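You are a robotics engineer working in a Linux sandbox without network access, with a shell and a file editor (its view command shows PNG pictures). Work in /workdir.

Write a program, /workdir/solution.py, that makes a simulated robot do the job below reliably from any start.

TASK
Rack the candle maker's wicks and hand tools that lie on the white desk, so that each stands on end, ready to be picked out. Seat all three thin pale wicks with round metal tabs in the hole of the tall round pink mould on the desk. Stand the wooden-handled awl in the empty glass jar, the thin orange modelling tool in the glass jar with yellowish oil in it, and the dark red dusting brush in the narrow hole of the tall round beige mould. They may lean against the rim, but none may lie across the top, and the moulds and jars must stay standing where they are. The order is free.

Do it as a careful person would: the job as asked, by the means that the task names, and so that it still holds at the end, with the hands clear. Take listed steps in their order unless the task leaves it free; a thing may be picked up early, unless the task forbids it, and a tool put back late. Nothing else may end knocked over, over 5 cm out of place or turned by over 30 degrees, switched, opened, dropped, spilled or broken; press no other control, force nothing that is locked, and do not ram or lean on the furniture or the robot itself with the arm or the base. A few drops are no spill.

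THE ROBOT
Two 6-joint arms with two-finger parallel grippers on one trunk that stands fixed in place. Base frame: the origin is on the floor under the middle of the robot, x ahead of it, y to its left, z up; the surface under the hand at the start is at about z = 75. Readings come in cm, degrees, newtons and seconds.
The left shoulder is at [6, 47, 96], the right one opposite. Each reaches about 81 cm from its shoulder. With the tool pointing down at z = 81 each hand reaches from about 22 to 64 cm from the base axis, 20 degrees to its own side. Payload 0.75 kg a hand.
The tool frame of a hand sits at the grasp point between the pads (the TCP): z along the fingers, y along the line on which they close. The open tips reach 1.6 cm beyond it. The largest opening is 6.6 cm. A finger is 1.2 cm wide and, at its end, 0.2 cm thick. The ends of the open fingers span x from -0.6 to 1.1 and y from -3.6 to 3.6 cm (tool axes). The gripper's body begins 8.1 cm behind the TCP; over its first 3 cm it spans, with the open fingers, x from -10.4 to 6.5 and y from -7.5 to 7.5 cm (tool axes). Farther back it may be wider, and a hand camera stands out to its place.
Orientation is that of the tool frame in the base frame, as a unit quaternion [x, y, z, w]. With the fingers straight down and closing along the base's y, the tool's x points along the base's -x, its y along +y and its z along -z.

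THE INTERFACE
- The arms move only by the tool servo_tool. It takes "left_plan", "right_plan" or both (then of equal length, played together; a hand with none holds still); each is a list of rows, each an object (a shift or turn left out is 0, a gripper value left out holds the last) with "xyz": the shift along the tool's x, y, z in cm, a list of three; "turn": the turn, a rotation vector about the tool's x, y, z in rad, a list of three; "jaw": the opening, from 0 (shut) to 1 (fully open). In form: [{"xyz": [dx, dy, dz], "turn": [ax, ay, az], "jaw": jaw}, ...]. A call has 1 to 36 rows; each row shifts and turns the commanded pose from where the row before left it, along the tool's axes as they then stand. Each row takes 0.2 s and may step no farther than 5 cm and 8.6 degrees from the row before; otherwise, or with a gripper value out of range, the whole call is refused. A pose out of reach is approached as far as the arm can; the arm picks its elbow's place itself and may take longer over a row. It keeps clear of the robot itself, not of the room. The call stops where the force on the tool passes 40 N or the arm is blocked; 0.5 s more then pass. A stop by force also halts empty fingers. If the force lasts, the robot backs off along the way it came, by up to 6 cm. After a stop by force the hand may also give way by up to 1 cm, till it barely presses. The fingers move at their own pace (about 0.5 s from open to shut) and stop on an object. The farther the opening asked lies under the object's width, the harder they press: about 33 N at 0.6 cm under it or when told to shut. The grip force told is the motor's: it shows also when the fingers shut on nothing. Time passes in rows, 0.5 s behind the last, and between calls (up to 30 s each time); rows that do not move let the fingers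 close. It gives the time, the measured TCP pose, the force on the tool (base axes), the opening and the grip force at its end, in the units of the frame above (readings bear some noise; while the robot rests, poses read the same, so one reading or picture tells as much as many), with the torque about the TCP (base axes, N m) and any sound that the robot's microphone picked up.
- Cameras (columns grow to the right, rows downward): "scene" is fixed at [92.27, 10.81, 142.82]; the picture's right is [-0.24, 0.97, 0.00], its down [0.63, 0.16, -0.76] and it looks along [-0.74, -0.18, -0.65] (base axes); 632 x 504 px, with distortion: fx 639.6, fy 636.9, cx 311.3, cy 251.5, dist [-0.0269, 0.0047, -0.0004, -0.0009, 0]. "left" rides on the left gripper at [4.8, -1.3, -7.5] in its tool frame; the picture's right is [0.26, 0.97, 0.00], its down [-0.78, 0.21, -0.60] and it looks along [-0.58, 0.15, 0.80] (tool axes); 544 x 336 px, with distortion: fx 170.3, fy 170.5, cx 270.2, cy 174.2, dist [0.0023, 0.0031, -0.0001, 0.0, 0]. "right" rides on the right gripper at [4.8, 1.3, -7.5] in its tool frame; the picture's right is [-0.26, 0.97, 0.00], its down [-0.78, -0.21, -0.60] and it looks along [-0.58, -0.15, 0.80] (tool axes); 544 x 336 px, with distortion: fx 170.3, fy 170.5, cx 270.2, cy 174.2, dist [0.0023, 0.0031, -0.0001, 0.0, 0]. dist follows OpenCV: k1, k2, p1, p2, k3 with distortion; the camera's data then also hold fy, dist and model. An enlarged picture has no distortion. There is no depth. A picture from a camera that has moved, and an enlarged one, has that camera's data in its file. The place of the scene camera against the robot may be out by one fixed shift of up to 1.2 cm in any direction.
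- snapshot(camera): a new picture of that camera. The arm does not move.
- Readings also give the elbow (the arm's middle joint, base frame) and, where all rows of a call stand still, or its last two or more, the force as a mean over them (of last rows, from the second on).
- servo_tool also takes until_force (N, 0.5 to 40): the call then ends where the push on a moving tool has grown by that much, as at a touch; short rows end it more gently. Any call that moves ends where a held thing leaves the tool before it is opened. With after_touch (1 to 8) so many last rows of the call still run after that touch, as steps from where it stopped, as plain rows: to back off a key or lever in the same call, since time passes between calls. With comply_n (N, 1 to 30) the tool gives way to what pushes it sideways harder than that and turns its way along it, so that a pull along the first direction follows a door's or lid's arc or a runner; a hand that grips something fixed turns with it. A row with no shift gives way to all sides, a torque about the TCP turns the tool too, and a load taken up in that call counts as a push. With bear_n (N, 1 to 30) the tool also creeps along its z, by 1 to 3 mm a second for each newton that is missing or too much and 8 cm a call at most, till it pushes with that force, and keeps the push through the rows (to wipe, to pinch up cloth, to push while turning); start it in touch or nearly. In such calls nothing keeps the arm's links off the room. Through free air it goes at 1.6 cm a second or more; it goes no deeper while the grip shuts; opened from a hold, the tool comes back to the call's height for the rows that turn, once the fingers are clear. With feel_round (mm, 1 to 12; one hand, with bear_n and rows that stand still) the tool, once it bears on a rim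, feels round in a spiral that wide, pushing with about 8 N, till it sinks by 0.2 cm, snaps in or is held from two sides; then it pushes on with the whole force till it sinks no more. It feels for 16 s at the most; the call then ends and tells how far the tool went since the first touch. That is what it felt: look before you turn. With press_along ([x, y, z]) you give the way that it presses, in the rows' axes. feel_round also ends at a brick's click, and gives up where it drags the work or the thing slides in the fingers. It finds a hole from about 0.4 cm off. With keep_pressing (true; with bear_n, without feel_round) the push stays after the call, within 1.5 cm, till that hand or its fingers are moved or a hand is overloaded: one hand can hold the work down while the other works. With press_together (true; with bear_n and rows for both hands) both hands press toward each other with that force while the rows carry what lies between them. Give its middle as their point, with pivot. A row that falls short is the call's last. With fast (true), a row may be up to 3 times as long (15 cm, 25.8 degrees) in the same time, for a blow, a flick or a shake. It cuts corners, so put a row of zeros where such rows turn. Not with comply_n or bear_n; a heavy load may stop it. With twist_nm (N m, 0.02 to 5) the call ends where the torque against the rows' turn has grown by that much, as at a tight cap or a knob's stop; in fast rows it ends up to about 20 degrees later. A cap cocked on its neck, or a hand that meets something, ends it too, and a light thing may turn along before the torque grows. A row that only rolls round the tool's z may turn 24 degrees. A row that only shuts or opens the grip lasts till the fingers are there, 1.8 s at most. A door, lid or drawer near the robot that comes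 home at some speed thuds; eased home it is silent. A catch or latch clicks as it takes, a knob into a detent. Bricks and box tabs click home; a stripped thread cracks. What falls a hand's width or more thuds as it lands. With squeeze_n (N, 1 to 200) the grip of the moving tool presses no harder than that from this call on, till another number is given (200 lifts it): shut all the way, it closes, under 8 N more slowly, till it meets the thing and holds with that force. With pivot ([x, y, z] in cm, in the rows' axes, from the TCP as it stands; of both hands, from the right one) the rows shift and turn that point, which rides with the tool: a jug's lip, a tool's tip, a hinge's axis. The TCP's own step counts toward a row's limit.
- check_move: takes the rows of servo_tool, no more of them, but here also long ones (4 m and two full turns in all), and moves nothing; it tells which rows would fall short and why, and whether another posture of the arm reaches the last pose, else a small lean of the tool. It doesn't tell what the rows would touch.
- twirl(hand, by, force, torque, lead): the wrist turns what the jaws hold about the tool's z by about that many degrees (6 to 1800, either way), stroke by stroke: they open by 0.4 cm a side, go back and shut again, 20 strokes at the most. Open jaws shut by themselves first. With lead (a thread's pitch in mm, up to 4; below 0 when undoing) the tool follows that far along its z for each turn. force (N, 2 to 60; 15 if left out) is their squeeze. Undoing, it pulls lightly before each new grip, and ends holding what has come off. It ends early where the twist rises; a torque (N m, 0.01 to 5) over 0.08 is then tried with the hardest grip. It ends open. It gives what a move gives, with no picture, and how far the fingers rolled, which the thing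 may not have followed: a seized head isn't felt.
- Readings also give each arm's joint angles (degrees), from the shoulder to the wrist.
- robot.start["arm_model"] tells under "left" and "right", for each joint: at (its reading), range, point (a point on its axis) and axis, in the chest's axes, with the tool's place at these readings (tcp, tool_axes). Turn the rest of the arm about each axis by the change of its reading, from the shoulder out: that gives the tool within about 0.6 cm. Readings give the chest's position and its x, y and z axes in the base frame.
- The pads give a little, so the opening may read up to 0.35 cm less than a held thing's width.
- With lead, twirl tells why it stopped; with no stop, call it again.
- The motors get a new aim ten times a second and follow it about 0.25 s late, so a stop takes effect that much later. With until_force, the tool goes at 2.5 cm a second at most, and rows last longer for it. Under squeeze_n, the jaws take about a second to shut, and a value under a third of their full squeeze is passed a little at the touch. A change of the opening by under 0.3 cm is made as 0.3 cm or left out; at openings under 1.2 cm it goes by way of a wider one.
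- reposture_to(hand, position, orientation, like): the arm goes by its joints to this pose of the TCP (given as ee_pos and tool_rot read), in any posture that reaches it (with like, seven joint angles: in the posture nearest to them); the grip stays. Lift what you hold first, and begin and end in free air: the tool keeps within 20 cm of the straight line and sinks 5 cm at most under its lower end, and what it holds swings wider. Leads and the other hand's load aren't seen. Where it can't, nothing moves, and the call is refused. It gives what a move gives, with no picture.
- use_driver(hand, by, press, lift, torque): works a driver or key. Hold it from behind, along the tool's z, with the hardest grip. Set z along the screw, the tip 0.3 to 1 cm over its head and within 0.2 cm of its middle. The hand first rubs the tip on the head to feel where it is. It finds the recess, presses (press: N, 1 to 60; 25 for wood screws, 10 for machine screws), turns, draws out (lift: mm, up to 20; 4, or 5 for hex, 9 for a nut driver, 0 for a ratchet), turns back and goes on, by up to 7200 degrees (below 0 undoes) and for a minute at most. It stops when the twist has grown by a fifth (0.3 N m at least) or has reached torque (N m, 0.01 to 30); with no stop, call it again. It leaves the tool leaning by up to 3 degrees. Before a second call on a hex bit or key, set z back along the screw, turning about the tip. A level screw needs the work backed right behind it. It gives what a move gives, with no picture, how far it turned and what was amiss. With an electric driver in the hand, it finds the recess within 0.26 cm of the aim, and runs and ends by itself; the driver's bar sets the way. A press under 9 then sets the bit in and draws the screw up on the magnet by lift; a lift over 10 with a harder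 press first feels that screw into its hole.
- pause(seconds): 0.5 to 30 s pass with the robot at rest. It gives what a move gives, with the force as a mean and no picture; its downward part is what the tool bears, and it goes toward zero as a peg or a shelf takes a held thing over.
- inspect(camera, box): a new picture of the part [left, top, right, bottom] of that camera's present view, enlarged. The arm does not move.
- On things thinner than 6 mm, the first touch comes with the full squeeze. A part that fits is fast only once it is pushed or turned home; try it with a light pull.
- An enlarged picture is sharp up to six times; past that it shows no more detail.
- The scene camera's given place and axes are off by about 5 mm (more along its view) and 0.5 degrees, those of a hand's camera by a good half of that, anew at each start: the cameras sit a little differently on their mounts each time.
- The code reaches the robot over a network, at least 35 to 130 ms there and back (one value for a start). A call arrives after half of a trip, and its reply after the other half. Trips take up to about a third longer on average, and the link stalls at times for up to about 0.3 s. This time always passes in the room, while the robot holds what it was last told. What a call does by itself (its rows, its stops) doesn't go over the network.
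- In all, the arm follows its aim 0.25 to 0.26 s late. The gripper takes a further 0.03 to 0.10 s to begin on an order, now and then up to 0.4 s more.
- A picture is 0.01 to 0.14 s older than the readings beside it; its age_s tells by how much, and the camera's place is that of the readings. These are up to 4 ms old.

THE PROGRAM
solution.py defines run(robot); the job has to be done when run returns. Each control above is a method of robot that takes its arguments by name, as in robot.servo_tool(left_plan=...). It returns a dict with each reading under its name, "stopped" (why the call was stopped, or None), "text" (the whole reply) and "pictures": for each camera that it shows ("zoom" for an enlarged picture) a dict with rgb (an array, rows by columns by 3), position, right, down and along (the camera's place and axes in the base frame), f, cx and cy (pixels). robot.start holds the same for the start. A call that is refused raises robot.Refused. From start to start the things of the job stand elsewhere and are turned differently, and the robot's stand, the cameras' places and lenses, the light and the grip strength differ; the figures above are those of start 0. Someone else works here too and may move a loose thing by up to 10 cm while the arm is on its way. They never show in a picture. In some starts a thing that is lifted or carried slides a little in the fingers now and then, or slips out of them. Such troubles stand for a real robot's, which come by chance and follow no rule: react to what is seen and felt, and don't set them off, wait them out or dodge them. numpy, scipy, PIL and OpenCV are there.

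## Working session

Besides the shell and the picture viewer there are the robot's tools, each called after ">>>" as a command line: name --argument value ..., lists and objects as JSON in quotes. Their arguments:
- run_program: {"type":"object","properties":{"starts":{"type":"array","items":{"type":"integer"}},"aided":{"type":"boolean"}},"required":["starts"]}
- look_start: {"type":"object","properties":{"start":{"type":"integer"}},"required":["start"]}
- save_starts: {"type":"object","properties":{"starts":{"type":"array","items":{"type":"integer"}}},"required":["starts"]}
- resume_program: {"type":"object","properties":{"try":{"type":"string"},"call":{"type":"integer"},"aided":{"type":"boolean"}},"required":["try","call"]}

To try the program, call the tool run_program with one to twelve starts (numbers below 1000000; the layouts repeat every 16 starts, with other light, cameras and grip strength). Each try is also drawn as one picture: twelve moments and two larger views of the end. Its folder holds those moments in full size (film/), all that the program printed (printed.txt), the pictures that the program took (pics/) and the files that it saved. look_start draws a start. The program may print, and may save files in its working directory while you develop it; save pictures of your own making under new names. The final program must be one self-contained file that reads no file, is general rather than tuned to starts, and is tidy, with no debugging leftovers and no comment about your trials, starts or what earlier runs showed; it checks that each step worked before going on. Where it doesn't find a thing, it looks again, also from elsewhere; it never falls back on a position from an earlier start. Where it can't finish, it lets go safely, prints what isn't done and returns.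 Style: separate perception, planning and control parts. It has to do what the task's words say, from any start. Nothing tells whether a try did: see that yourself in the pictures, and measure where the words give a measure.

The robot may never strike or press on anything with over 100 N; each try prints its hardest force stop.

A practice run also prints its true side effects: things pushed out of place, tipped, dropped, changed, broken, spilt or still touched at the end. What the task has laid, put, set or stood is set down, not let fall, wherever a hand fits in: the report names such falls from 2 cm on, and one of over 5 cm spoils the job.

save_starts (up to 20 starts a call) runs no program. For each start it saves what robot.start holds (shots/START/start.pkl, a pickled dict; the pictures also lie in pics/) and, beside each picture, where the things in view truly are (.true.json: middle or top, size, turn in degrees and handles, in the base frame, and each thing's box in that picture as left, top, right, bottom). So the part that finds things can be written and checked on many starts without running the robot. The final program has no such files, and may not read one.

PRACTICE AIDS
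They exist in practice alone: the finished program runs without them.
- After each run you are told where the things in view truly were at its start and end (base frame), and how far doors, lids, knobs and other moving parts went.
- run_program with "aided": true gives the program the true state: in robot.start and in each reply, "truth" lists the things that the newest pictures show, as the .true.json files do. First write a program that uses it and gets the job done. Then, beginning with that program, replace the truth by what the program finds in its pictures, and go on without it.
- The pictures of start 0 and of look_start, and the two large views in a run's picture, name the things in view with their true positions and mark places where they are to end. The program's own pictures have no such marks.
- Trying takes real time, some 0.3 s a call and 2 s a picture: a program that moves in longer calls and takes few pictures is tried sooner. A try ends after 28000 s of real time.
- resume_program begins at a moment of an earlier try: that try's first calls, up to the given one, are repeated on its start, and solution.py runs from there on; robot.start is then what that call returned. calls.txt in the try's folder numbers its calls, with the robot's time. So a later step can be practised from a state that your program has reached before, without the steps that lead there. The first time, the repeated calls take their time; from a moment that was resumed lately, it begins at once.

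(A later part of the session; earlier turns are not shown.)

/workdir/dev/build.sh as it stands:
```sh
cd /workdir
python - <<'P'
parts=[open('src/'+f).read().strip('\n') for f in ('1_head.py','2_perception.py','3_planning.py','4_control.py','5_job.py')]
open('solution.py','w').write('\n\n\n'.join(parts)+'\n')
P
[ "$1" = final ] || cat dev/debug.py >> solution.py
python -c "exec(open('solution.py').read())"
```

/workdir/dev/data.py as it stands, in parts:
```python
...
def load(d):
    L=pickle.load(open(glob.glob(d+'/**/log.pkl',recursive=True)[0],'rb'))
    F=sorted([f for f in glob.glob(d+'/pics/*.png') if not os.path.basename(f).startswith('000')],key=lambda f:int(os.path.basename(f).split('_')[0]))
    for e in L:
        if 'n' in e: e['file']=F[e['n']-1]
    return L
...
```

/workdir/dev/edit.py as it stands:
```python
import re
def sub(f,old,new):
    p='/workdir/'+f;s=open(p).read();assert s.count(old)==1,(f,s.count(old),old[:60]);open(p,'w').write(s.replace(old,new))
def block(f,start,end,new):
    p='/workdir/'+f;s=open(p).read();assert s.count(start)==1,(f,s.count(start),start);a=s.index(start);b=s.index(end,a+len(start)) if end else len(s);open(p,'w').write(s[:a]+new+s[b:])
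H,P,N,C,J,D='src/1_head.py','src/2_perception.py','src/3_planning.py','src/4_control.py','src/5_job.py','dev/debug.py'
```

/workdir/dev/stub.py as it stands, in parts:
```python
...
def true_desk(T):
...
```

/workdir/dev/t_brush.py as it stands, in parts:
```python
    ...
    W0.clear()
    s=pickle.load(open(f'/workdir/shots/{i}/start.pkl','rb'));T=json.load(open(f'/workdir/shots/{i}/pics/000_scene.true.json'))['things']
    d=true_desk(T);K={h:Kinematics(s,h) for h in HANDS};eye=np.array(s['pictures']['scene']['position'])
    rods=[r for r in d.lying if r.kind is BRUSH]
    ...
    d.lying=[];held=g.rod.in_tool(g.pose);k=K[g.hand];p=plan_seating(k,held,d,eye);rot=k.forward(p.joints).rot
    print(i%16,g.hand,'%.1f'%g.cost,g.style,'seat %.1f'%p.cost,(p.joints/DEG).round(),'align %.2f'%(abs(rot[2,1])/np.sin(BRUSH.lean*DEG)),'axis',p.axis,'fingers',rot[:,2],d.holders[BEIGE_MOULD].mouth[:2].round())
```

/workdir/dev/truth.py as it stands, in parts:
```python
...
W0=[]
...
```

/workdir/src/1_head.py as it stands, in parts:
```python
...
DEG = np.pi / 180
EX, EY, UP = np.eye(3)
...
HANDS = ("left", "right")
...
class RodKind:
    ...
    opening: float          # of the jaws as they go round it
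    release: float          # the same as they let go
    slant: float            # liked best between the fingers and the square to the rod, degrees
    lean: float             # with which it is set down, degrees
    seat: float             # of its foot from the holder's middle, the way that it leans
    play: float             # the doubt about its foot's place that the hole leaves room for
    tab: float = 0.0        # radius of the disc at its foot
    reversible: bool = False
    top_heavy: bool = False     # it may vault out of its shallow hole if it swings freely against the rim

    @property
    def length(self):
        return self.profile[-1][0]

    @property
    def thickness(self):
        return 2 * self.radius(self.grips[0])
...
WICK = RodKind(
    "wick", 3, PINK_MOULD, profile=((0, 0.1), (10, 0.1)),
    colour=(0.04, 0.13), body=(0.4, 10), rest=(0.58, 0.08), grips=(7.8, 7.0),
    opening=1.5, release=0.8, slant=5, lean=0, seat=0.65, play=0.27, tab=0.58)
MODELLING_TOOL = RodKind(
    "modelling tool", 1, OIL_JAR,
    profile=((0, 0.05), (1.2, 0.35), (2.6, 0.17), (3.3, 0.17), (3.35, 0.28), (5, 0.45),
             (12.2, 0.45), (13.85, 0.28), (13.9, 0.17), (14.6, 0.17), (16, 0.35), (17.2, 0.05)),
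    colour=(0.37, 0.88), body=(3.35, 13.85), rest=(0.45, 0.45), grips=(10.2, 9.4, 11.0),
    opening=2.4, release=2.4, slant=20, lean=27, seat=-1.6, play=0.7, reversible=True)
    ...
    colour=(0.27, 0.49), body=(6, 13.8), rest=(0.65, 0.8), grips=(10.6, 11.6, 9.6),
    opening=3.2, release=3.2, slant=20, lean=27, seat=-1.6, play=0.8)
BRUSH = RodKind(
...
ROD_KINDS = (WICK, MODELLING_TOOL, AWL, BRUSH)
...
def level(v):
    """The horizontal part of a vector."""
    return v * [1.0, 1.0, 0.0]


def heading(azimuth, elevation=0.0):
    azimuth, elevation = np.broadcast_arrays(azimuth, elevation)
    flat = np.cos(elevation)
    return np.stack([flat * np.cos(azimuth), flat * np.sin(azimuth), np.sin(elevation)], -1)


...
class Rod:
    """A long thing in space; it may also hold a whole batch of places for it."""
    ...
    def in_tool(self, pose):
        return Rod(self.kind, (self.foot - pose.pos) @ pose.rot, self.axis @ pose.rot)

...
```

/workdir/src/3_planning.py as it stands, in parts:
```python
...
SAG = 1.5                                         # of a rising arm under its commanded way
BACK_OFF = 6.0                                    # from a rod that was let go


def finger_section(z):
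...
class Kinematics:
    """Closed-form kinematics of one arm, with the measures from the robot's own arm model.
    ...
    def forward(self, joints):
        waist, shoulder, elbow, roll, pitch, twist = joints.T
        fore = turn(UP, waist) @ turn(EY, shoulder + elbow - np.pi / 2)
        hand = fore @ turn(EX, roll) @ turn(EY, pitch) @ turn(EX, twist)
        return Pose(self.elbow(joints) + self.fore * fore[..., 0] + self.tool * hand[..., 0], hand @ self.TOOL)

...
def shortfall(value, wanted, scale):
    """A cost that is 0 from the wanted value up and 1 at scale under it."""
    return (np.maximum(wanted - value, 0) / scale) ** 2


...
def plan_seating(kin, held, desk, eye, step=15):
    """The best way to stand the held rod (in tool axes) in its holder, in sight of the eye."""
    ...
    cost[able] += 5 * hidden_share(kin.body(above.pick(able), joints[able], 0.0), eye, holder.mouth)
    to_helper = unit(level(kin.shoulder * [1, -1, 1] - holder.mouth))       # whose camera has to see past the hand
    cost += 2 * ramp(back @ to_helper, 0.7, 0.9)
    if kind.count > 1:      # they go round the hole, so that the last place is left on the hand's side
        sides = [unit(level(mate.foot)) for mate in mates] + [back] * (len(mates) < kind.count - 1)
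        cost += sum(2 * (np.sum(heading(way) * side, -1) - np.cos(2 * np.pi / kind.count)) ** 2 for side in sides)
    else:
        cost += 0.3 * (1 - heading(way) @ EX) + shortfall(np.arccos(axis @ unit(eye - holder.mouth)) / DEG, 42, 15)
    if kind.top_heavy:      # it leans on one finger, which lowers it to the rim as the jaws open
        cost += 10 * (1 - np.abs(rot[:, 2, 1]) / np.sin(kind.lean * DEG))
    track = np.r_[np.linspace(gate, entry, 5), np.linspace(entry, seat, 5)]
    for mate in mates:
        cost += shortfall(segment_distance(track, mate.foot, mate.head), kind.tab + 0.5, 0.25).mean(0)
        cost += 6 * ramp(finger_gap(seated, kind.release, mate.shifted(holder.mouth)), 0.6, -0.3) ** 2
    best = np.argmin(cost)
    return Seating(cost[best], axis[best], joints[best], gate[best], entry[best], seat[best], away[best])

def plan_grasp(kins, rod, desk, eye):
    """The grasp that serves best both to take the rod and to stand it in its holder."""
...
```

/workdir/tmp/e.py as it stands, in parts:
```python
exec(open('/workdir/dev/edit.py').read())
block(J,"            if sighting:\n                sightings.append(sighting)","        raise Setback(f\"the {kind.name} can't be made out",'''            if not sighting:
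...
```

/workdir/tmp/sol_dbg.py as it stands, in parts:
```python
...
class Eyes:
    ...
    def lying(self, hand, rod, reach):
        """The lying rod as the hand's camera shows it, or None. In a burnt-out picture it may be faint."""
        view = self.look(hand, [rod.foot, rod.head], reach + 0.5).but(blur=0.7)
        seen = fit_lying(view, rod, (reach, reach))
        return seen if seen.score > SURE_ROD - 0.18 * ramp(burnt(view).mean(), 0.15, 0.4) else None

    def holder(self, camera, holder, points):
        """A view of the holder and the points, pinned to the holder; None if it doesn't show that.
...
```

View /workdir/tmp/a.png

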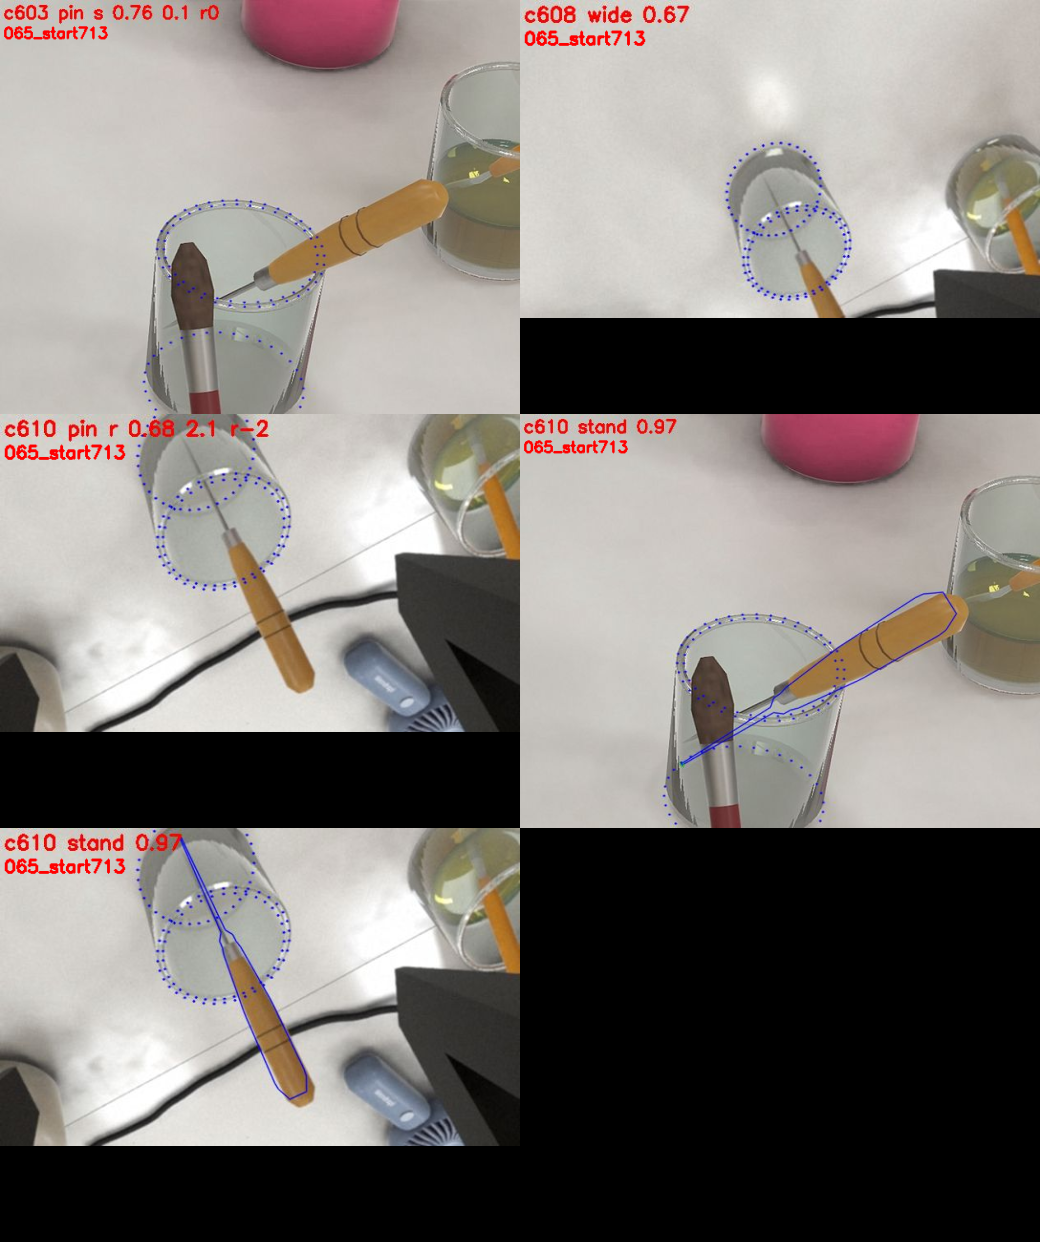

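```bash
cd /workdir; python - <<'E'
exec(open('/workdir/dev/edit.py').read())
sub(H,'opening=3.2, release=3.2, slant=20, lean=27, seat=-1.6, play=0.8)','opening=3.2, release=4.6, slant=20, lean=27, seat=-1.6, play=0.8, top_heavy=True)')
sub(H,'    top_heavy: bool = False     # it may vault out of its shallow hole if it swings freely against the rim','    top_heavy: bool = False     # its foot jumps up the wall if it swings freely against the rim')
E
cat > dev/t_lean.py <<'E'
from lib import *
import json
K0=eval(sys.argv[1])
for i in range(500,516):
    W0.clear()
    s=pickle.load(open(f'/workdir/shots/{i}/start.pkl','rb'));T=json.load(open(f'/workdir/shots/{i}/pics/000_scene.true.json'))['things']
    d=true_desk(T);K={h:Kinematics(s,h) for h in HANDS};eye=np.array(s['pictures']['scene']['position'])
    rod=[r for r in d.lying if r.kind is K0][0]
    d.lying=[r for r in d.lying if ROD_KINDS.index(r.kind)>=ROD_KINDS.index(K0)]
    d.racked=[Rod(MODELLING_TOOL,-2.6*EX-6*UP,heading(0,52*DEG))]+[Rod(WICK,-4*UP,UP)]
    g=plan_grasp(K.values(),rod,d,eye)
    if not g: print(i,'NONE');continue
    d.lying.remove(rod);held=g.rod.in_tool(g.pose);k=K[g.hand];p=plan_seating(k,held,d,eye);rot=k.forward(p.joints).rot
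    print(i%16,g.hand,'%.1f'%g.cost,g.style,'seat %.1f'%p.cost,(p.joints/DEG).round(),'align %.2f'%(abs(rot[2,1])/np.sin(K0.lean*DEG)),'axis',p.axis,'fingers',rot[:,2])
E
cd dev; python t_lean.py AWL
```

```text
4 right 1.2 [10.6  1.  10.   0. ] seat 0.6 [  60.   45.   75. -116.   39.  101.] align 1.00 axis [-0.23  0.39  0.89] fingers [ 0.89  0.42 -0.16]
5 left 1.1 [10.6 -1.  25.   0. ] seat 0.3 [-54.  22. 109. 105.  39.  23.] align 1.00 axis [0.   0.45 0.89] fingers [ 0.9  -0.2  -0.39]
6 left 1.0 [10.6  1.  18.   0. ] seat 0.5 [-59.  38.  84. 105.  37. -93.] align 1.00 axis [-0.23 -0.39  0.89] fingers [ 0.89 -0.35 -0.28]
7 right 1.8 [10.6  1.  10.  10. ] seat 0.1 [ 56.  31. 104.  35. -39.   3.] align 1.00 axis [ 0.23 -0.39  0.89] fingers [ 0.81  0.56 -0.16]
8 left 1.1 [10.6  1.  10.   0. ] seat 0.2 [-49.  23. 119. -20. -44. -15.] align 1.00 axis [0.23 0.39 0.89] fingers [ 0.81 -0.56 -0.16]
9 left 0.9 [10.6  1.  18.   0. ] seat 0.5 [-69.  37.  86.  98.  46. -91.] align 1.00 axis [-0.23 -0.39  0.89] fingers [ 0.89 -0.35 -0.28]
10 right 0.9 [10.6  1.  18.   5. ] seat 0.2 [ 50.  23. 112.  22. -30.  12.] align 1.00 axis [ 0.23 -0.39  0.89] fingers [ 0.75  0.6  -0.28]
11 left 0.7 [10.6  1.  18.   0. ] seat 0.2 [-53.  34.  91. -37. -22.   3.] align 1.00 axis [0.23 0.39 0.89] fingers [ 0.75 -0.6  -0.28]
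12 left 0.8 [10.6  1.  18.   0. ] seat 0.2 [ -36.   40.   79. -106.   32.   91.] align 1.00 axis [0.39 0.23 0.89] fingers [ 0.35 -0.89 -0.28]
13 left 0.9 [10.6 -1.  18.   0. ] seat 0.5 [-62.  43.  75.  99.  39.  94.] align 1.00 axis [-0.23 -0.39  0.89] fingers [ 0.89 -0.35 -0.28]
14 right 0.9 [10.6 -1.  25.   0. ] seat 0.3 [  55.   25.  104. -102.   39.  -26.] align 1.00 axis [-0.   -0.45  0.89] fingers [ 0.9   0.2  -0.39]
15 left 1.0 [10.6  1.  18.   0. ] seat 0.4 [-53.  35.  89. -77. -43.  29.] align 1.00 axis [0.   0.45 0.89] fingers [ 0.95 -0.14 -0.28]
0 left 2.2 [10.6  1.  18.  10. ] seat 0.6 [-65.  49.  62.  89.  41. -75.] align 1.00 axis [-0.23 -0.39  0.89] fingers [ 0.89 -0.35 -0.29]
1 left 1.5 [10.6  1.  10.   0. ] seat 0.5 [ -62.   32.  101.  125.   47. -115.] align 1.00 axis [-0.23 -0.39  0.89] fingers [ 0.89 -0.42 -0.16]
2 right 1.4 [10.6  1.  10.   0. ] seat 0.5 [  68.   35.   96. -117.   49.  109.] align 1.00 axis [-0.23  0.39  0.89] fingers [ 0.89  0.42 -0.16]
3 left 1.0 [10.6  1.  10.  -5. ] seat 0.1 [ -35.   38.   90. -128.   39.  114.] align 1.00 axis [0.39 0.23 0.89] fingers [ 0.42 -0.89 -0.16]
```

```bash
cd /workdir; python - <<'E'
exec(open('/workdir/dev/edit.py').read())
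sub(N,'''    if kind.top_heavy:      # it leans''','''        head = holder.mouth + seat + kind.length * np.sin(REST_LEAN) * heading(way)
        cost += sum(shortfall(np.linalg.norm(level(head - other.mouth), axis=1), 8, 4)
                    for other in desk.holders.values() if other is not holder)
    if kind.top_heavy:      # it leans''')
sub(N,'''BACK_OFF = 6.0                                    # from a rod that was let go
''','''BACK_OFF = 6.0                                    # from a rod that was let go
REST_LEAN = 39 * DEG                              # of a hand tool that rests against its holder's rim
''')
E
cd dev; python t_lean.py MODELLING_TOOL | cut -c1-125; python t_lean.py BRUSH | cut -c1-125; cd ..; sh dev/build.sh; awk 'length>120' src/*.py | wc -l
```

```text
4 right 3.1 [10.2  1.  10.   5. ] seat 0.7 [ 61.  43.  82.  13. -26. -38.] align 1.00 axis [-0.39  0.23  0.89] fingers [ 0.56
5 left 0.6 [10.2 -1.  18.   0. ] seat 0.3 [-53.  29.  93.  74.  54.  98.] align 0.87 axis [ 0.23 -0.39  0.89] fingers [ 0.85 
6 left 1.1 [10.2  1.  25.   0. ] seat 0.4 [-49.  36.  70.  48.  48. -48.] align 0.71 axis [ 0.23 -0.39  0.89] fingers [ 0.74 
7 left 1.1 [10.2  1.  25.   0. ] seat 0.3 [-51.  35.  73.  49.  49. -51.] align 0.71 axis [ 0.23 -0.39  0.89] fingers [ 0.74 
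8 left 1.5 [10.2  1.  25.   0. ] seat 0.3 [ -36.   17.  102.   57.   32. -105.] align 0.71 axis [0.23 0.39 0.89] fingers [ 0.
9 left 2.9 [10.2 -1.  10.   5. ] seat 0.7 [-57.  33.  95. 104.  48.  80.] align 0.97 axis [-0.   -0.45  0.89] fingers [ 0.95 
10 left 1.1 [10.2  1.  18.   0. ] seat 0.4 [-57.  31.  92.  89.  46. -87.] align 0.97 axis [-0.   -0.45  0.89] fingers [ 0.92
11 left 1.3 [10.2  1.  25.   5. ] seat 0.5 [-32.  31.  75. 139. -63. -87.] align 0.26 axis [-0.23 -0.39  0.89] fingers [-0.09
12 left 1.5 [10.2  1.  25.  -5. ] seat 0.3 [-13.  26.  96. -83.  39.  77.] align 0.97 axis [0.39 0.23 0.89] fingers [ 0.45 -0
13 left 0.9 [10.2 -1.  25.   0. ] seat 0.3 [-52.  44.  56.  46.  55. 135.] align 0.71 axis [ 0.23 -0.39  0.89] fingers [ 0.74
14 left 3.6 [ 10.2  -1.   18.  -10. ] seat 0.5 [-44.  28. 105. 120.  41.  13.] align 1.00 axis [0.   0.45 0.89] fingers [ 0.9
15 right 1.7 [10.2  1.  25.   0. ] seat 1.2 [ 55.  44.  77.   6. -22. -29.] align 0.87 axis [-0.45  0.    0.89] fingers [ 0.6
0 right 0.9 [10.2  1.  25.   0. ] seat 0.5 [ 56.  40.  66. -55.  41. 103.] align 0.87 axis [ 0.23 -0.39  0.89] fingers [ 0.79
1 left 4.6 [ 9.4 -1.  25.  10. ] seat 1.3 [-51.  42.  65.  58.  60. 118.] align 0.87 axis [ 0.23 -0.39  0.89] fingers [ 0.79 
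2 right 2.5 [11. -1. 32. -5.] seat 0.7 [45. 39. 74. 71. 27. 65.] align 1.00 axis [-0.45  0.    0.89] fingers [ 0.24  0.85 -0.
3 left 1.1 [10.2  1.  25.   0. ] seat 0.3 [-41.  35.  77.  53.  27. -95.] align 0.87 axis [0.23 0.39 0.89] fingers [ 0.79 -0.
4 right 1.1 [ 8.6  1.  18.   0. ] seat 0.3 [ 67.  33.  98. -87.  67. 104.] align 1.00 axis [0.   0.39 0.92] fingers [ 0.95 -0
5 right 1.9 [ 8.6  1.  25.   0. ] seat 0.9 [ 50.  28. 107.  28. -29. -44.] align 0.97 axis [-0.34  0.2   0.92] fingers [ 0.77
6 right 0.5 [ 8.6  1.  18.   0. ] seat 0.1 [  25.   27.  110.  116.   46. -116.] align 1.00 axis [ 0.34 -0.2   0.92] fingers 
7 right 0.6 [ 8.6  1.  18.   0. ] seat 0.1 [  25.   29.  106.  114.   45. -113.] align 1.00 axis [ 0.34 -0.2   0.92] fingers 
8 right 1.0 [ 8.6  1.  18.  -5. ] seat 0.3 [ 62.  37.  90. -88.  63.  99.] align 1.00 axis [0.   0.39 0.92] fingers [ 0.95 -0
9 right 0.5 [ 8.6  1.  18.   0. ] seat 0.2 [ 22.  18. 127. -23. -39.  38.] align 1.00 axis [ 0.2  -0.34  0.92] fingers [ 0.76
10 right 0.5 [ 8.6  1.  18.   0. ] seat 0.1 [  20.   33.   97.  106.   47. -106.] align 1.00 axis [ 0.34 -0.2   0.92] fingers
11 right 1.4 [ 8.6 -1.  18.   0. ] seat 0.4 [ 50.  35.  96. -98.  54. -76.] align 1.00 axis [0.   0.39 0.92] fingers [ 0.95 -
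12 right 1.3 [ 8.6  1.  18.   0. ] seat 0.4 [ 64.  28. 107. -90.  65. 108.] align 1.00 axis [0.   0.39 0.92] fingers [ 0.95 -
13 right 0.8 [ 8.6  1.  18.   0. ] seat 0.0 [  15.   25.  113.  107.   53. -114.] align 1.00 axis [ 0.34 -0.2   0.92] fingers
14 right 0.9 [ 8.6  1.  18.   0. ] seat 0.3 [ 42.  25. 113.  54. -42. -10.] align 1.00 axis [-0.   -0.39  0.92] fingers [ 0.9
15 right 1.0 [ 8.6  1.  18.   0. ] seat 0.3 [ 47.  22. 120.  57. -46.  -9.] align 1.00 axis [-0.   -0.39  0.92] fingers [ 0.9
0 right 2.0 [ 8.6  1.  10.  -5. ] seat 0.1 [   4.   25.  121.  110.   65. -125.] align 1.00 axis [ 0.34 -0.2   0.92] fingers 
1 right 0.7 [ 8.6  1.  25.   0. ] seat 0.0 [  17.   29.  100.   75.   71. -100.] align 1.00 axis [0.39 0.   0.92] fingers [-0
2 right 1.2 [ 8.6 -1.  18.   0. ] seat 0.3 [ 60.  26. 114. -95.  63. -67.] align 1.00 axis [0.   0.39 0.92] fingers [ 0.95 -0
3 right 1.1 [ 8.6  1.  18.   0. ] seat 0.5 [  58.   21.  121. -128.   44.  125.] align 1.00 axis [-0.2   0.34  0.92] fingers 
0
```

>>> run_program --starts '[731,732,733,734,735,736,737,738,739,740,741,745]'

```text
start 731: the program ran to its end; ended at 448 s after 591 calls; force stops 0; side effects: none; picture: runs/066_start731/film.png
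truly, at the start (base frame, cm): tabbed wick middle [32.0, 25.0, 75.3], turned -90.0 degrees; tall pink tulip mould middle [54.6, 25.6, 78.0], turned 164.0 degrees; tabbed wick middle [42.0, 17.0, 75.4], turned -90.0 degrees; tabbed wick middle [32.0, 33.0, 75.3], turned -90.0 degrees; wooden awl middle [30.2, -4.2, 75.7], turned -105.0 degrees; empty candle jar middle [47.3, -6.6, 78.4], turned -13.0 degrees; orange modelling tool middle [49.6, 4.0, 75.5], turned 6.0 degrees; empty candle jar middle [50.0, 13.0, 78.4], turned -90.0 degrees; dusting brush middle [39.9, -18.9, 75.6], turned 9.0 degrees; tall rosebud mould middle [55.2, -18.8, 78.0], turned -132.0 degrees
truly, at the end (base frame, cm): tabbed wick middle [55.3, 26.0, 82.0], turned 66.0 degrees; tall pink tulip mould middle [54.6, 25.6, 78.0], turned 164.0 degrees; tabbed wick middle [54.3, 25.0, 82.0], turned -116.0 degrees; tabbed wick middle [53.2, 26.8, 82.0], turned 26.0 degrees; wooden awl middle [48.0, -7.9, 81.2], turned 117.0 degrees; empty candle jar middle [47.3, -6.6, 78.4], turned -13.0 degrees; orange modelling tool middle [52.1, 11.3, 82.4], turned 142.0 degrees; empty candle jar middle [50.0, 13.0, 78.4], turned -90.0 degrees; dusting brush middle [55.1, -22.8, 84.8], turned -91.0 degrees; tall rosebud mould middle [55.2, -18.8, 78.0], turned -132.0 degrees
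truly, parts that move: fan button slides from 0 (shut) to 2 (open) mm: -0 at the start, -0 to -0 on the way, -0 at the end; fan rotor turns from 0 (shut) to 360 (open) degrees: 0 at the start, 0 to 0 on the way, 0 at the end; dial turns from 0 (shut) to 355 (open) degrees: 0 at the start, 0 to 0 on the way, 0 at the end; wick case lid turns from 0 (shut) to 125 (open) degrees: -0 at the start, -0 to -0 on the way, -0 at the end
All wicks and tools stand in their holders.

start 732: the program ran to its end; ended at 466 s after 610 calls; force stops 0; side effects: none; picture: runs/066_start732/film.png
truly, at the start (base frame, cm): tabbed wick middle [27.0, 20.0, 75.3], turned -90.0 degrees; tall pink tulip mould middle [43.8, 21.1, 78.0], turned 163.0 degrees; tabbed wick middle [37.0, 12.0, 75.4], turned -90.0 degrees; tabbed wick middle [27.0, 28.0, 75.3], turned -90.0 degrees; wooden awl middle [35.7, 20.9, 75.7], turned 99.0 degrees; empty candle jar middle [49.4, -3.7, 78.4], turned 95.0 degrees; orange modelling tool middle [31.0, -3.8, 75.5], turned -147.0 degrees; empty candle jar middle [53.2, 16.9, 78.4], turned -174.0 degrees; dusting brush middle [39.5, -25.5, 75.6], turned 1.0 degrees; tall rosebud mould middle [43.7, -16.6, 78.0], turned 86.0 degrees; warming plate cord middle [59.9, -24.0, 75.7]
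truly, at the end (base frame, cm): tabbed wick middle [42.0, 20.6, 82.0], turned 105.0 degrees; tall pink tulip mould middle [43.8, 21.1, 78.0], turned 163.0 degrees; tabbed wick middle [44.2, 20.6, 82.0], turned -156.0 degrees; tabbed wick middle [43.9, 21.8, 82.0], turned 122.0 degrees; wooden awl middle [48.3, -4.7, 81.2], turned 48.0 degrees; empty candle jar middle [49.4, -3.7, 78.4], turned 95.0 degrees; orange modelling tool middle [55.5, 15.5, 82.5], turned 150.0 degrees; empty candle jar middle [53.2, 16.9, 78.4], turned -174.0 degrees; dusting brush middle [47.6, -17.0, 84.8], turned -6.0 degrees; tall rosebud mould middle [43.7, -16.6, 78.0], turned 86.0 degrees; warming plate cord middle [59.9, -24.0, 75.7]
truly, parts that move: fan rotor turns from 0 (shut) to 360 (open) degrees: 0 at the start, 0 to 0 on the way, 0 at the end; fan button slides from 0 (shut) to 2 (open) mm: -0 at the start, -0 to -0 on the way, -0 at the end; dial turns from 0 (shut) to 355 (open) degrees: 0 at the start, 0 to 0 on the way, 0 at the end; wick case lid turns from 0 (shut) to 125 (open) degrees: -0 at the start, -0 to -0 on the way, -0 at the end
All wicks and tools stand in their holders.

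start 733: the program ran to its end; ended at 532 s after 677 calls; force stops 0; side effects: none; picture: runs/066_start733/film.png
truly, at the start (base frame, cm): tabbed wick middle [27.0, 20.0, 75.3], turned -90.0 degrees; tall pink tulip mould middle [41.9, 22.3, 78.0], turned 168.0 degrees; tabbed wick middle [37.0, 12.0, 75.4], turned -90.0 degrees; tabbed wick middle [27.0, 28.0, 75.3], turned -90.0 degrees; wooden awl middle [28.8, 4.8, 75.7], turned 39.0 degrees; empty candle jar middle [51.4, -1.3, 78.4], turned 7.0 degrees; orange modelling tool middle [33.1, -11.1, 75.5], turned -73.0 degrees; empty candle jar middle [53.2, 9.5, 78.4], turned 85.0 degrees; dusting brush middle [44.7, -28.2, 75.6], turned 38.0 degrees; tall rosebud mould middle [47.6, -16.9, 78.0], turned -92.0 degrees; warming plate cord middle [59.9, -24.0, 75.7]; warming plate middle [68.8, 26.3, 80.4], turned -88.0 degrees
truly, at the end (base frame, cm): tabbed wick middle [39.2, 32.8, 82.0], turned 99.0 degrees; tall pink tulip mould middle [39.7, 31.9, 78.0], turned 163.0 degrees; tabbed wick middle [40.3, 31.8, 82.0], turned -128.0 degrees; tabbed wick middle [39.1, 31.5, 82.0], turned 123.0 degrees; wooden awl middle [50.4, 0.6, 81.2], turned -26.0 degrees; empty candle jar middle [51.6, -0.3, 78.4], turned 11.0 degrees; orange modelling tool middle [54.6, 11.8, 82.4], turned -121.0 degrees; empty candle jar middle [53.2, 9.5, 78.4], turned 85.0 degrees; dusting brush middle [45.3, -13.7, 84.8], turned 126.0 degrees; tall rosebud mould middle [47.6, -16.9, 78.0], turned -92.0 degrees; small weighing cup middle [16.5, 67.5, 77.3], turned -90.0 degrees
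truly, parts that move: fan button slides from 0 (shut) to 2 (open) mm: -0 at the start, -0 to -0 on the way, -0 at the end; fan rotor turns from 0 (shut) to 360 (open) degrees: 0 at the start, 0 to 0 on the way, 0 at the end; hot plate knob turns from 0 (shut) to 240 (open) degrees: 0 at the start, 0 to 0 on the way, 0 at the end; dial turns from 0 (shut) to 355 (open) degrees: 0 at the start, 0 to 0 on the way, 0 at the end; wick case lid turns from 0 (shut) to 125 (open) degrees: -0 at the start, -0 to -0 on the way, -0 at the end
Trying again: the pink mould is not where it was seen
Trying again: the empty jar is not where it was seen
Trying again: the brush is not where it was seen
Trying again: the wick is not where it was seen
All wicks and tools stand in their holders.

start 734: the program ran to its end; ended at 476 s after 633 calls; force stops 0; side effects: none; picture: runs/066_start734/film.png
truly, at the start (base frame, cm): tabbed wick middle [32.0, 20.0, 75.3], turned -90.0 degrees; tall pink tulip mould middle [52.8, 23.4, 78.0], turned 14.0 degrees; tabbed wick middle [42.0, 12.0, 75.4], turned -90.0 degrees; tabbed wick middle [32.0, 28.0, 75.3], turned -90.0 degrees; wooden awl middle [31.6, 9.7, 75.7], turned 72.0 degrees; empty candle jar middle [49.0, -4.4, 78.4], turned 74.0 degrees; orange modelling tool middle [36.3, -5.4, 75.5], turned -147.0 degrees; empty candle jar middle [56.7, 8.9, 78.4], turned -75.0 degrees; dusting brush middle [32.8, -22.5, 75.6], turned 38.0 degrees; tall rosebud mould middle [54.4, -15.4, 78.0], turned 87.0 degrees; warming plate middle [73.8, 26.3, 80.4], turned -88.0 degrees
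truly, at the end (base frame, cm): tabbed wick middle [52.8, 22.7, 82.0], turned -125.0 degrees; tall pink tulip mould middle [52.8, 23.4, 78.0], turned 14.0 degrees; tabbed wick middle [52.8, 24.1, 82.0], turned -18.0 degrees; tabbed wick middle [51.5, 23.4, 82.0], turned -143.0 degrees; wooden awl middle [47.9, -5.5, 81.2], turned 57.0 degrees; empty candle jar middle [49.0, -4.4, 78.4], turned 74.0 degrees; orange modelling tool middle [58.0, 6.5, 82.5], turned 123.0 degrees; empty candle jar middle [56.7, 8.9, 78.4], turned -75.0 degrees; dusting brush middle [56.1, -19.1, 84.8], turned -66.0 degrees; tall rosebud mould middle [54.4, -15.4, 78.0], turned 87.0 degrees
truly, parts that move: fan button slides from 0 (shut) to 2 (open) mm: -0 at the start, -0 to -0 on the way, -0 at the end; fan rotor turns from 0 (shut) to 360 (open) degrees: 0 at the start, 0 to 0 on the way, 0 at the end; wick case lid turns from 0 (shut) to 125 (open) degrees: -0 at the start, -0 to -0 on the way, -0 at the end; dial turns from 0 (shut) to 355 (open) degrees: 0 at the start, 0 to 0 on the way, 0 at the end
All wicks and tools stand in their holders.

start 735: the program ran to its end; ended at 523 s after 675 calls; force stops 0; side effects: none; picture: runs/066_start735/film.png
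truly, at the start (base frame, cm): tabbed wick middle [27.0, 20.0, 75.3], turned -90.0 degrees; tall pink tulip mould middle [49.0, 23.5, 78.0], turned 70.0 degrees; tabbed wick middle [37.0, 12.0, 75.4], turned -90.0 degrees; tabbed wick middle [27.0, 28.0, 75.3], turned -90.0 degrees; wooden awl middle [26.5, 2.6, 75.7], turned -98.0 degrees; empty candle jar middle [54.2, 1.9, 78.4], turned -90.0 degrees; orange modelling tool middle [44.8, -7.7, 75.5], turned -7.0 degrees; empty candle jar middle [54.3, 11.8, 78.4], turned -82.0 degrees; dusting brush middle [37.1, -35.9, 75.6], turned -70.0 degrees; tall rosebud mould middle [50.1, -15.1, 78.0], turned 106.0 degrees; warming plate cord middle [59.9, -24.0, 75.7]; warming plate middle [68.8, 26.3, 80.4], turned -88.0 degrees
truly, at the end (base frame, cm): tabbed wick middle [48.3, 24.4, 82.0], turned -176.0 degrees; tall pink tulip mould middle [49.0, 23.5, 78.0], turned 70.0 degrees; tabbed wick middle [48.5, 23.0, 82.0], turned -68.0 degrees; tabbed wick middle [49.7, 23.8, 82.0], turned 60.0 degrees; wooden awl middle [53.1, 0.9, 81.2], turned 52.0 degrees; empty candle jar middle [54.2, 1.9, 78.4], turned -90.0 degrees; orange modelling tool middle [51.7, 11.2, 82.4], turned 10.0 degrees; empty candle jar middle [54.3, 11.8, 78.4], turned -82.0 degrees; dusting brush middle [49.6, -19.0, 84.8], turned -95.0 degrees; tall rosebud mould middle [50.1, -15.1, 78.0], turned 106.0 degrees; warming plate cord middle [59.9, -24.0, 75.7]
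truly, parts that move: fan rotor turns from 0 (shut) to 360 (open) degrees: 0 at the start, 0 to 0 on the way, 0 at the end; fan button slides from 0 (shut) to 2 (open) mm: -0 at the start, -0 to -0 on the way, -0 at the end; dial turns from 0 (shut) to 355 (open) degrees: 0 at the start, 0 to 0 on the way, 0 at the end; wick case lid turns from 0 (shut) to 125 (open) degrees: -0 at the start, -0 to -0 on the way, -0 at the end
Trying again: the wick is not where it was seen
Trying again: the wick is not where it was seen
Trying again: the modelling tool is not where it was seen
Trying again: the brush is not where it was seen
All wicks and tools stand in their holders.

start 736: the program ran to its end; ended at 986 s after 1429 calls; force stops 1, the hardest at 40 N; side effects: none; picture: runs/066_start736/film.png
truly, at the start (base frame, cm): tabbed wick middle [27.0, 20.0, 75.3], turned -90.0 degrees; tall pink tulip mould middle [41.8, 21.4, 78.0], turned -148.0 degrees; tabbed wick middle [37.0, 12.0, 75.4], turned -90.0 degrees; tabbed wick middle [27.0, 28.0, 75.3], turned -90.0 degrees; wooden awl middle [24.3, 5.0, 75.7], turned -96.0 degrees; empty candle jar middle [50.3, -5.6, 78.4], turned -169.0 degrees; orange modelling tool middle [34.2, -11.8, 75.5], turned -89.0 degrees; empty candle jar middle [49.4, 7.4, 78.4], turned -178.0 degrees; dusting brush middle [24.8, -21.8, 75.6], turned -86.0 degrees; tall rosebud mould middle [46.7, -23.8, 78.0], turned 87.0 degrees; warming plate cord middle [59.9, -24.0, 75.7]; warming plate middle [68.8, 26.3, 80.4], turned -88.0 degrees
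truly, at the end (base frame, cm): tabbed wick middle [38.5, 17.8, 82.0], turned 47.0 degrees; tall pink tulip mould middle [37.9, 17.9, 78.0], turned -146.0 degrees; tabbed wick middle [37.9, 19.1, 82.0], turned 139.0 degrees; tabbed wick middle [37.1, 17.9, 82.0], turned 6.0 degrees; wooden awl middle [50.4, -4.1, 81.2], turned -92.0 degrees; empty candle jar middle [50.3, -5.6, 78.4], turned -169.0 degrees; orange modelling tool middle [46.0, 9.4, 82.4], turned -70.0 degrees; empty candle jar middle [47.1, 6.9, 78.4], turned -150.0 degrees; dusting brush middle [46.3, -27.7, 84.8], turned -96.0 degrees; tall rosebud mould middle [46.7, -23.8, 78.0], turned 87.0 degrees; warming plate cord middle [59.9, -24.0, 75.7]
truly, parts that move: fan rotor turns from 0 (shut) to 360 (open) degrees: 0 at the start, 0 to 0 on the way, 0 at the end; fan button slides from 0 (shut) to 2 (open) mm: -0 at the start, -0 to -0 on the way, -0 at the end; warming plate minus key slides from 0 (shut) to 2 (open) mm: -0 at the start, -0 to -0 on the way, -0 at the end; warming plate plus key slides from 0 (shut) to 2 (open) mm: -0 at the start, -0 to -0 on the way, -0 at the end; red warming plate switch turns from -10 (shut) to 10 (open) degrees: -10 at the start, -10 to -10 on the way, -10 at the end; dial turns from 0 (shut) to 355 (open) degrees: 0 at the start, 0 to 0 on the way, 0 at the end; wick case lid turns from 0 (shut) to 125 (open) degrees: -0 at the start, -0 to -0 on the way, -0 at the end
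STOP c27 3 (left hand):  at 40 N ; the commanded pose is now the measured one
Trying again: stopped in row 3 (left hand): the force on the tool passed its limit at 40 N (the readings are fTrying again: the wick is not where it was seen
Trying again: the wick is not seen under the fingers
All wicks and tools stand in their holders.

start 737: the program ran to its end; ended at 462 s after 579 calls; force stops 0; side effects: none; picture: runs/066_start737/film.png
truly, at the start (base frame, cm): tabbed wick middle [27.0, 20.0, 75.3], turned -90.0 degrees; tall pink tulip mould middle [41.9, 21.0, 78.0], turned 91.0 degrees; tabbed wick middle [37.0, 12.0, 75.4], turned -90.0 degrees; tabbed wick middle [27.0, 28.0, 75.3], turned -90.0 degrees; wooden awl middle [31.7, 2.8, 75.7], turned -167.0 degrees; empty candle jar middle [47.0, 4.4, 78.4], turned 73.0 degrees; orange modelling tool middle [28.0, -10.8, 75.5], turned -57.0 degrees; empty candle jar middle [54.5, 15.9, 78.4], turned -12.0 degrees; dusting brush middle [29.8, -34.3, 75.6], turned -67.0 degrees; tall rosebud mould middle [40.1, -15.8, 78.0], turned -93.0 degrees; warming plate cord middle [59.9, -24.0, 75.7]; warming plate middle [68.8, 26.3, 80.4], turned -88.0 degrees
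truly, at the end (base frame, cm): tabbed wick middle [42.4, 22.1, 82.0], turned 98.0 degrees; tall pink tulip mould middle [41.9, 21.0, 78.0], turned 91.0 degrees; tabbed wick middle [41.3, 21.0, 82.0], turned 174.0 degrees; tabbed wick middle [42.5, 20.8, 82.0], turned 56.0 degrees; wooden awl middle [47.7, 3.1, 81.2], turned 121.0 degrees; empty candle jar middle [47.0, 4.4, 78.4], turned 73.0 degrees; orange modelling tool middle [55.7, 13.5, 82.4], turned 116.0 degrees; empty candle jar middle [54.5, 15.9, 78.4], turned -12.0 degrees; dusting brush middle [43.9, -16.6, 84.8], turned -11.0 degrees; tall rosebud mould middle [40.1, -15.8, 78.0], turned -93.0 degrees; warming plate cord middle [59.9, -24.0, 75.7]
truly, parts that move: fan rotor turns from 0 (shut) to 360 (open) degrees: 0 at the start, 0 to 0 on the way, 0 at the end; fan button slides from 0 (shut) to 2 (open) mm: -0 at the start, -0 to -0 on the way, -0 at the end; wick case lid turns from 0 (shut) to 125 (open) degrees: -0 at the start, -0 to -0 on the way, -0 at the end; dial turns from 0 (shut) to 355 (open) degrees: 0 at the start, 0 to 0 on the way, 0 at the end
All wicks and tools stand in their holders.

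start 738: the program ran to its end; ended at 529 s after 609 calls; force stops 0; side effects: none; picture: runs/066_start738/film.png
truly, at the start (base frame, cm): tabbed wick middle [27.0, 20.0, 75.3], turned -90.0 degrees; tall pink tulip mould middle [52.3, 21.1, 78.0], turned 78.0 degrees; tabbed wick middle [37.0, 12.0, 75.4], turned -90.0 degrees; tabbed wick middle [27.0, 28.0, 75.3], turned -90.0 degrees; wooden awl middle [32.2, 3.8, 75.7], turned 133.0 degrees; empty candle jar middle [44.0, -1.0, 78.4], turned -90.0 degrees; orange modelling tool middle [44.2, -7.6, 75.5], turned -6.0 degrees; empty candle jar middle [54.2, 8.1, 78.4], turned -179.0 degrees; dusting brush middle [36.0, -34.2, 75.6], turned -111.0 degrees; tall rosebud mould middle [44.9, -20.0, 78.0], turned 107.0 degrees
truly, at the end (base frame, cm): tabbed wick middle [51.7, 20.6, 82.0], turned -55.0 degrees; tall pink tulip mould middle [52.3, 21.1, 78.0], turned 78.0 degrees; tabbed wick middle [52.0, 22.9, 82.0], turned 34.0 degrees; tabbed wick middle [52.9, 21.0, 82.0], turned 146.0 degrees; wooden awl middle [44.0, -2.5, 81.2], turned 83.0 degrees; empty candle jar middle [44.0, -1.0, 78.4], turned -90.0 degrees; orange modelling tool middle [51.5, 7.9, 82.4], turned 1.0 degrees; empty candle jar middle [54.2, 8.1, 78.4], turned -179.0 degrees; dusting brush middle [43.7, -16.4, 84.9], turned 105.0 degrees; tall rosebud mould middle [44.9, -20.0, 78.0], turned 107.0 degrees; small weighing cup middle [16.5, 67.5, 77.3], turned -90.0 degrees; warming plate cord middle [59.9, -24.0, 75.7]
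truly, parts that move: fan button slides from 0 (shut) to 2 (open) mm: -0 at the start, -0 to -0 on the way, -0 at the end; fan rotor turns from 0 (shut) to 360 (open) degrees: 0 at the start, 0 to 0 on the way, 0 at the end; dial turns from 0 (shut) to 355 (open) degrees: 0 at the start, 0 to 0 on the way, 0 at the end
Trying again: the jar with oil is not where it was seen
All wicks and tools stand in their holders.

start 739: the program ran to its end; ended at 504 s after 610 calls; force stops 0; side effects: none; picture: runs/066_start739/film.png
truly, at the start (base frame, cm): tabbed wick middle [32.0, 20.0, 75.3], turned -90.0 degrees; tall pink tulip mould middle [49.6, 23.8, 78.0], turned 20.0 degrees; tabbed wick middle [42.0, 12.0, 75.4], turned -90.0 degrees; tabbed wick middle [32.0, 28.0, 75.3], turned -90.0 degrees; wooden awl middle [34.4, 4.5, 75.7], turned -176.0 degrees; empty candle jar middle [49.0, -1.0, 78.4], turned -90.0 degrees; orange modelling tool middle [36.4, -10.3, 75.5], turned -91.0 degrees; empty candle jar middle [57.8, 3.8, 78.4], turned -157.0 degrees; dusting brush middle [43.0, -32.0, 75.6], turned -145.0 degrees; tall rosebud mould middle [44.9, -12.8, 78.0], turned 7.0 degrees; warming plate cord middle [64.9, -24.0, 75.7]
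truly, at the end (base frame, cm): tabbed wick middle [48.6, 23.9, 82.0], turned 91.0 degrees; tall pink tulip mould middle [49.6, 23.8, 78.0], turned 20.0 degrees; tabbed wick middle [49.7, 23.1, 82.0], turned 166.0 degrees; tabbed wick middle [50.0, 24.3, 82.0], turned 91.0 degrees; wooden awl middle [47.6, -1.4, 81.2], turned 26.0 degrees; empty candle jar middle [49.0, -1.0, 78.4], turned -90.0 degrees; orange modelling tool middle [57.6, 1.1, 82.5], turned 90.0 degrees; empty candle jar middle [57.8, 3.8, 78.4], turned -157.0 degrees; dusting brush middle [46.5, -16.4, 84.8], turned -64.0 degrees; tall rosebud mould middle [44.9, -12.8, 78.0], turned 7.0 degrees
truly, parts that move: fan rotor turns from 0 (shut) to 360 (open) degrees: 0 at the start, 0 to 0 on the way, 0 at the end; fan button slides from 0 (shut) to 2 (open) mm: -0 at the start, -0 to -0 on the way, -0 at the end; warming plate plus key slides from 0 (shut) to 2 (open) mm: -0 at the start, -0 to -0 on the way, -0 at the end; red warming plate switch turns from -10 (shut) to 10 (open) degrees: -10 at the start, -10 to -10 on the way, -10 at the end; wick case lid turns from 0 (shut) to 125 (open) degrees: -0 at the start, -0 to -0 on the way, -0 at the end; dial turns from 0 (shut) to 355 (open) degrees: 0 at the start, 0 to 0 on the way, 0 at the end; warming plate minus key slides from 0 (shut) to 2 (open) mm: -0 at the start, -0 to -0 on the way, -0 at the end
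All wicks and tools stand in their holders.

start 740: the program ran to its end; ended at 453 s after 594 calls; force stops 0; side effects: none; picture: runs/066_start740/film.png
truly, at the start (base frame, cm): tabbed wick middle [27.0, 20.0, 75.3], turned -90.0 degrees; tall pink tulip mould middle [46.2, 22.1, 78.0], turned -108.0 degrees; tabbed wick middle [37.0, 12.0, 75.4], turned -90.0 degrees; tabbed wick middle [27.0, 28.0, 75.3], turned -90.0 degrees; wooden awl middle [34.8, -1.1, 75.7], turned -46.0 degrees; empty candle jar middle [52.9, 1.8, 78.4], turned -91.0 degrees; orange modelling tool middle [24.3, -22.5, 75.5], turned -98.0 degrees; empty candle jar middle [48.0, 11.1, 78.4], turned 66.0 degrees; dusting brush middle [32.0, -42.9, 75.6], turned -76.0 degrees; tall rosebud mould middle [43.1, -12.7, 78.0], turned -71.0 degrees
truly, at the end (base frame, cm): tabbed wick middle [44.7, 23.0, 82.0], turned 133.0 degrees; tall pink tulip mould middle [46.2, 22.1, 78.0], turned -108.0 degrees; tabbed wick middle [45.9, 21.5, 82.0], turned -94.0 degrees; tabbed wick middle [46.6, 22.8, 82.0], turned -140.0 degrees; wooden awl middle [51.4, 1.8, 81.2], turned 3.0 degrees; empty candle jar middle [52.9, 1.8, 78.4], turned -91.0 degrees; orange modelling tool middle [46.9, 8.6, 82.4], turned 65.0 degrees; empty candle jar middle [48.0, 11.1, 78.4], turned 66.0 degrees; dusting brush middle [44.7, -16.3, 84.8], turned -65.0 degrees; tall rosebud mould middle [43.1, -12.7, 78.0], turned -71.0 degrees; warming plate cord middle [59.9, -24.0, 75.7]
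truly, parts that move: fan rotor turns from 0 (shut) to 360 (open) degrees: 0 at the start, 0 to 0 on the way, 0 at the end; fan button slides from 0 (shut) to 2 (open) mm: -0 at the start, -0 to -0 on the way, -0 at the end; warming plate minus key slides from 0 (shut) to 2 (open) mm: -0 at the start, -0 to -0 on the way, -0 at the end; warming plate plus key slides from 0 (shut) to 2 (open) mm: -0 at the start, -0 to -0 on the way, -0 at the end; red warming plate switch turns from -10 (shut) to 10 (open) degrees: -10 at the start, -10 to -10 on the way, -10 at the end; wick case lid turns from 0 (shut) to 125 (open) degrees: -0 at the start, -0 to -0 on the way, -0 at the end; dial turns from 0 (shut) to 355 (open) degrees: 0 at the start, 0 to 0 on the way, 0 at the end
All wicks and tools stand in their holders.

start 741: the program ran to its end; ended at 530 s after 614 calls; force stops 0; side effects: none; picture: runs/066_start741/film.png
truly, at the start (base frame, cm): tabbed wick middle [27.0, 30.0, 75.3], turned -90.0 degrees; tall pink tulip mould middle [53.3, 32.2, 78.0], turned 34.0 degrees; tabbed wick middle [37.0, 22.0, 75.4], turned -90.0 degrees; tabbed wick middle [27.0, 38.0, 75.3], turned -90.0 degrees; wooden awl middle [31.3, 14.0, 75.7], turned 172.0 degrees; empty candle jar middle [48.2, 6.4, 78.4], turned 43.0 degrees; orange modelling tool middle [31.2, 3.7, 75.5], turned -162.0 degrees; empty candle jar middle [49.4, 20.5, 78.4], turned 178.0 degrees; dusting brush middle [32.3, -28.5, 75.6], turned -91.0 degrees; tall rosebud mould middle [51.0, -5.7, 78.0], turned 12.0 degrees; warming plate cord middle [59.9, -14.0, 75.7]; warming plate middle [68.8, 36.3, 80.4], turned -88.0 degrees; fan button middle [70.4, 14.1, 77.9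], slid to -0.0 (shut 0.0, open 0.2)
truly, at the end (base frame, cm): tabbed wick middle [53.9, 32.5, 82.0], turned 60.0 degrees; tall pink tulip mould middle [53.3, 32.2, 78.0], turned 34.0 degrees; tabbed wick middle [52.9, 31.5, 82.0], turned -113.0 degrees; tabbed wick middle [51.9, 33.3, 82.0], turned 55.0 degrees; wooden awl middle [46.9, 5.6, 81.2], turned 41.0 degrees; empty candle jar middle [48.2, 6.4, 78.4], turned 43.0 degrees; orange modelling tool middle [51.0, 18.3, 82.4], turned 126.0 degrees; empty candle jar middle [49.4, 20.5, 78.4], turned 178.0 degrees; dusting brush middle [54.4, -7.6, 84.8], turned -29.0 degrees; tall rosebud mould middle [51.0, -5.7, 78.0], turned 12.0 degrees
truly, parts that move: fan button slides from 0 (shut) to 2 (open) mm: -0 at the start, -0 to -0 on the way, -0 at the end; fan rotor turns from 0 (shut) to 360 (open) degrees: 0 at the start, 0 to 0 on the way, 0 at the end; dial turns from 0 (shut) to 355 (open) degrees: 0 at the start, 0 to 0 on the way, 0 at the end; wick case lid turns from 0 (shut) to 125 (open) degrees: -0 at the start, -0 to -0 on the way, -0 at the end
Trying again: the modelling tool is not where it was seen
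All wicks and tools stand in their holders.

start 745: the program ran to its end; ended at 467 s after 598 calls; force stops 0; side effects: none; picture: runs/066_start745/film.png
truly, at the start (base frame, cm): tabbed wick middle [27.0, 20.0, 75.3], turned -90.0 degrees; tall pink tulip mould middle [40.6, 23.8, 78.0], turned -111.0 degrees; tabbed wick middle [37.0, 12.0, 75.4], turned -90.0 degrees; tabbed wick middle [27.0, 28.0, 75.3], turned -90.0 degrees; wooden awl middle [28.8, 5.8, 75.7], turned -171.0 degrees; empty candle jar middle [44.0, -1.0, 78.4], turned -90.0 degrees; orange modelling tool middle [30.5, -8.0, 75.5], turned -173.0 degrees; empty candle jar middle [51.5, 12.1, 78.4], turned 102.0 degrees; dusting brush middle [35.3, -36.3, 75.6], turned -32.0 degrees; tall rosebud mould middle [50.1, -19.4, 78.0], turned 167.0 degrees; warming plate middle [68.8, 26.3, 80.4], turned -88.0 degrees; warming plate cord middle [59.9, -24.0, 75.7]; fan button middle [70.4, 4.1, 77.9], slid to -0.0 (shut 0.0, open 0.2)
truly, at the end (base frame, cm): tabbed wick middle [41.2, 23.5, 82.0], turned 2.0 degrees; tall pink tulip mould middle [40.6, 23.8, 78.0], turned -111.0 degrees; tabbed wick middle [39.9, 23.8, 82.0], turned -123.0 degrees; tabbed wick middle [40.8, 24.9, 82.0], turned 31.0 degrees; wooden awl middle [44.5, 0.4, 81.2], turned -118.0 degrees; empty candle jar middle [44.0, -1.0, 78.4], turned -90.0 degrees; orange modelling tool middle [53.7, 13.7, 82.5], turned 33.0 degrees; empty candle jar middle [51.5, 12.1, 78.4], turned 102.0 degrees; dusting brush middle [48.9, -15.7, 84.9], turned 105.0 degrees; tall rosebud mould middle [50.1, -19.4, 78.0], turned 167.0 degrees; small weighing cup middle [16.5, 67.5, 77.3], turned -90.0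 degrees
truly, parts that move: fan button slides from 0 (shut) to 2 (open) mm: -0 at the start, -0 to -0 on the way, -0 at the end; fan rotor turns from 0 (shut) to 360 (open) degrees: 0 at the start, 0 to 0 on the way, 0 at the end; dial turns from 0 (shut) to 355 (open) degrees: 0 at the start, 0 to 0 on the way, 0 at the end
All wicks and tools stand in their holders.
```

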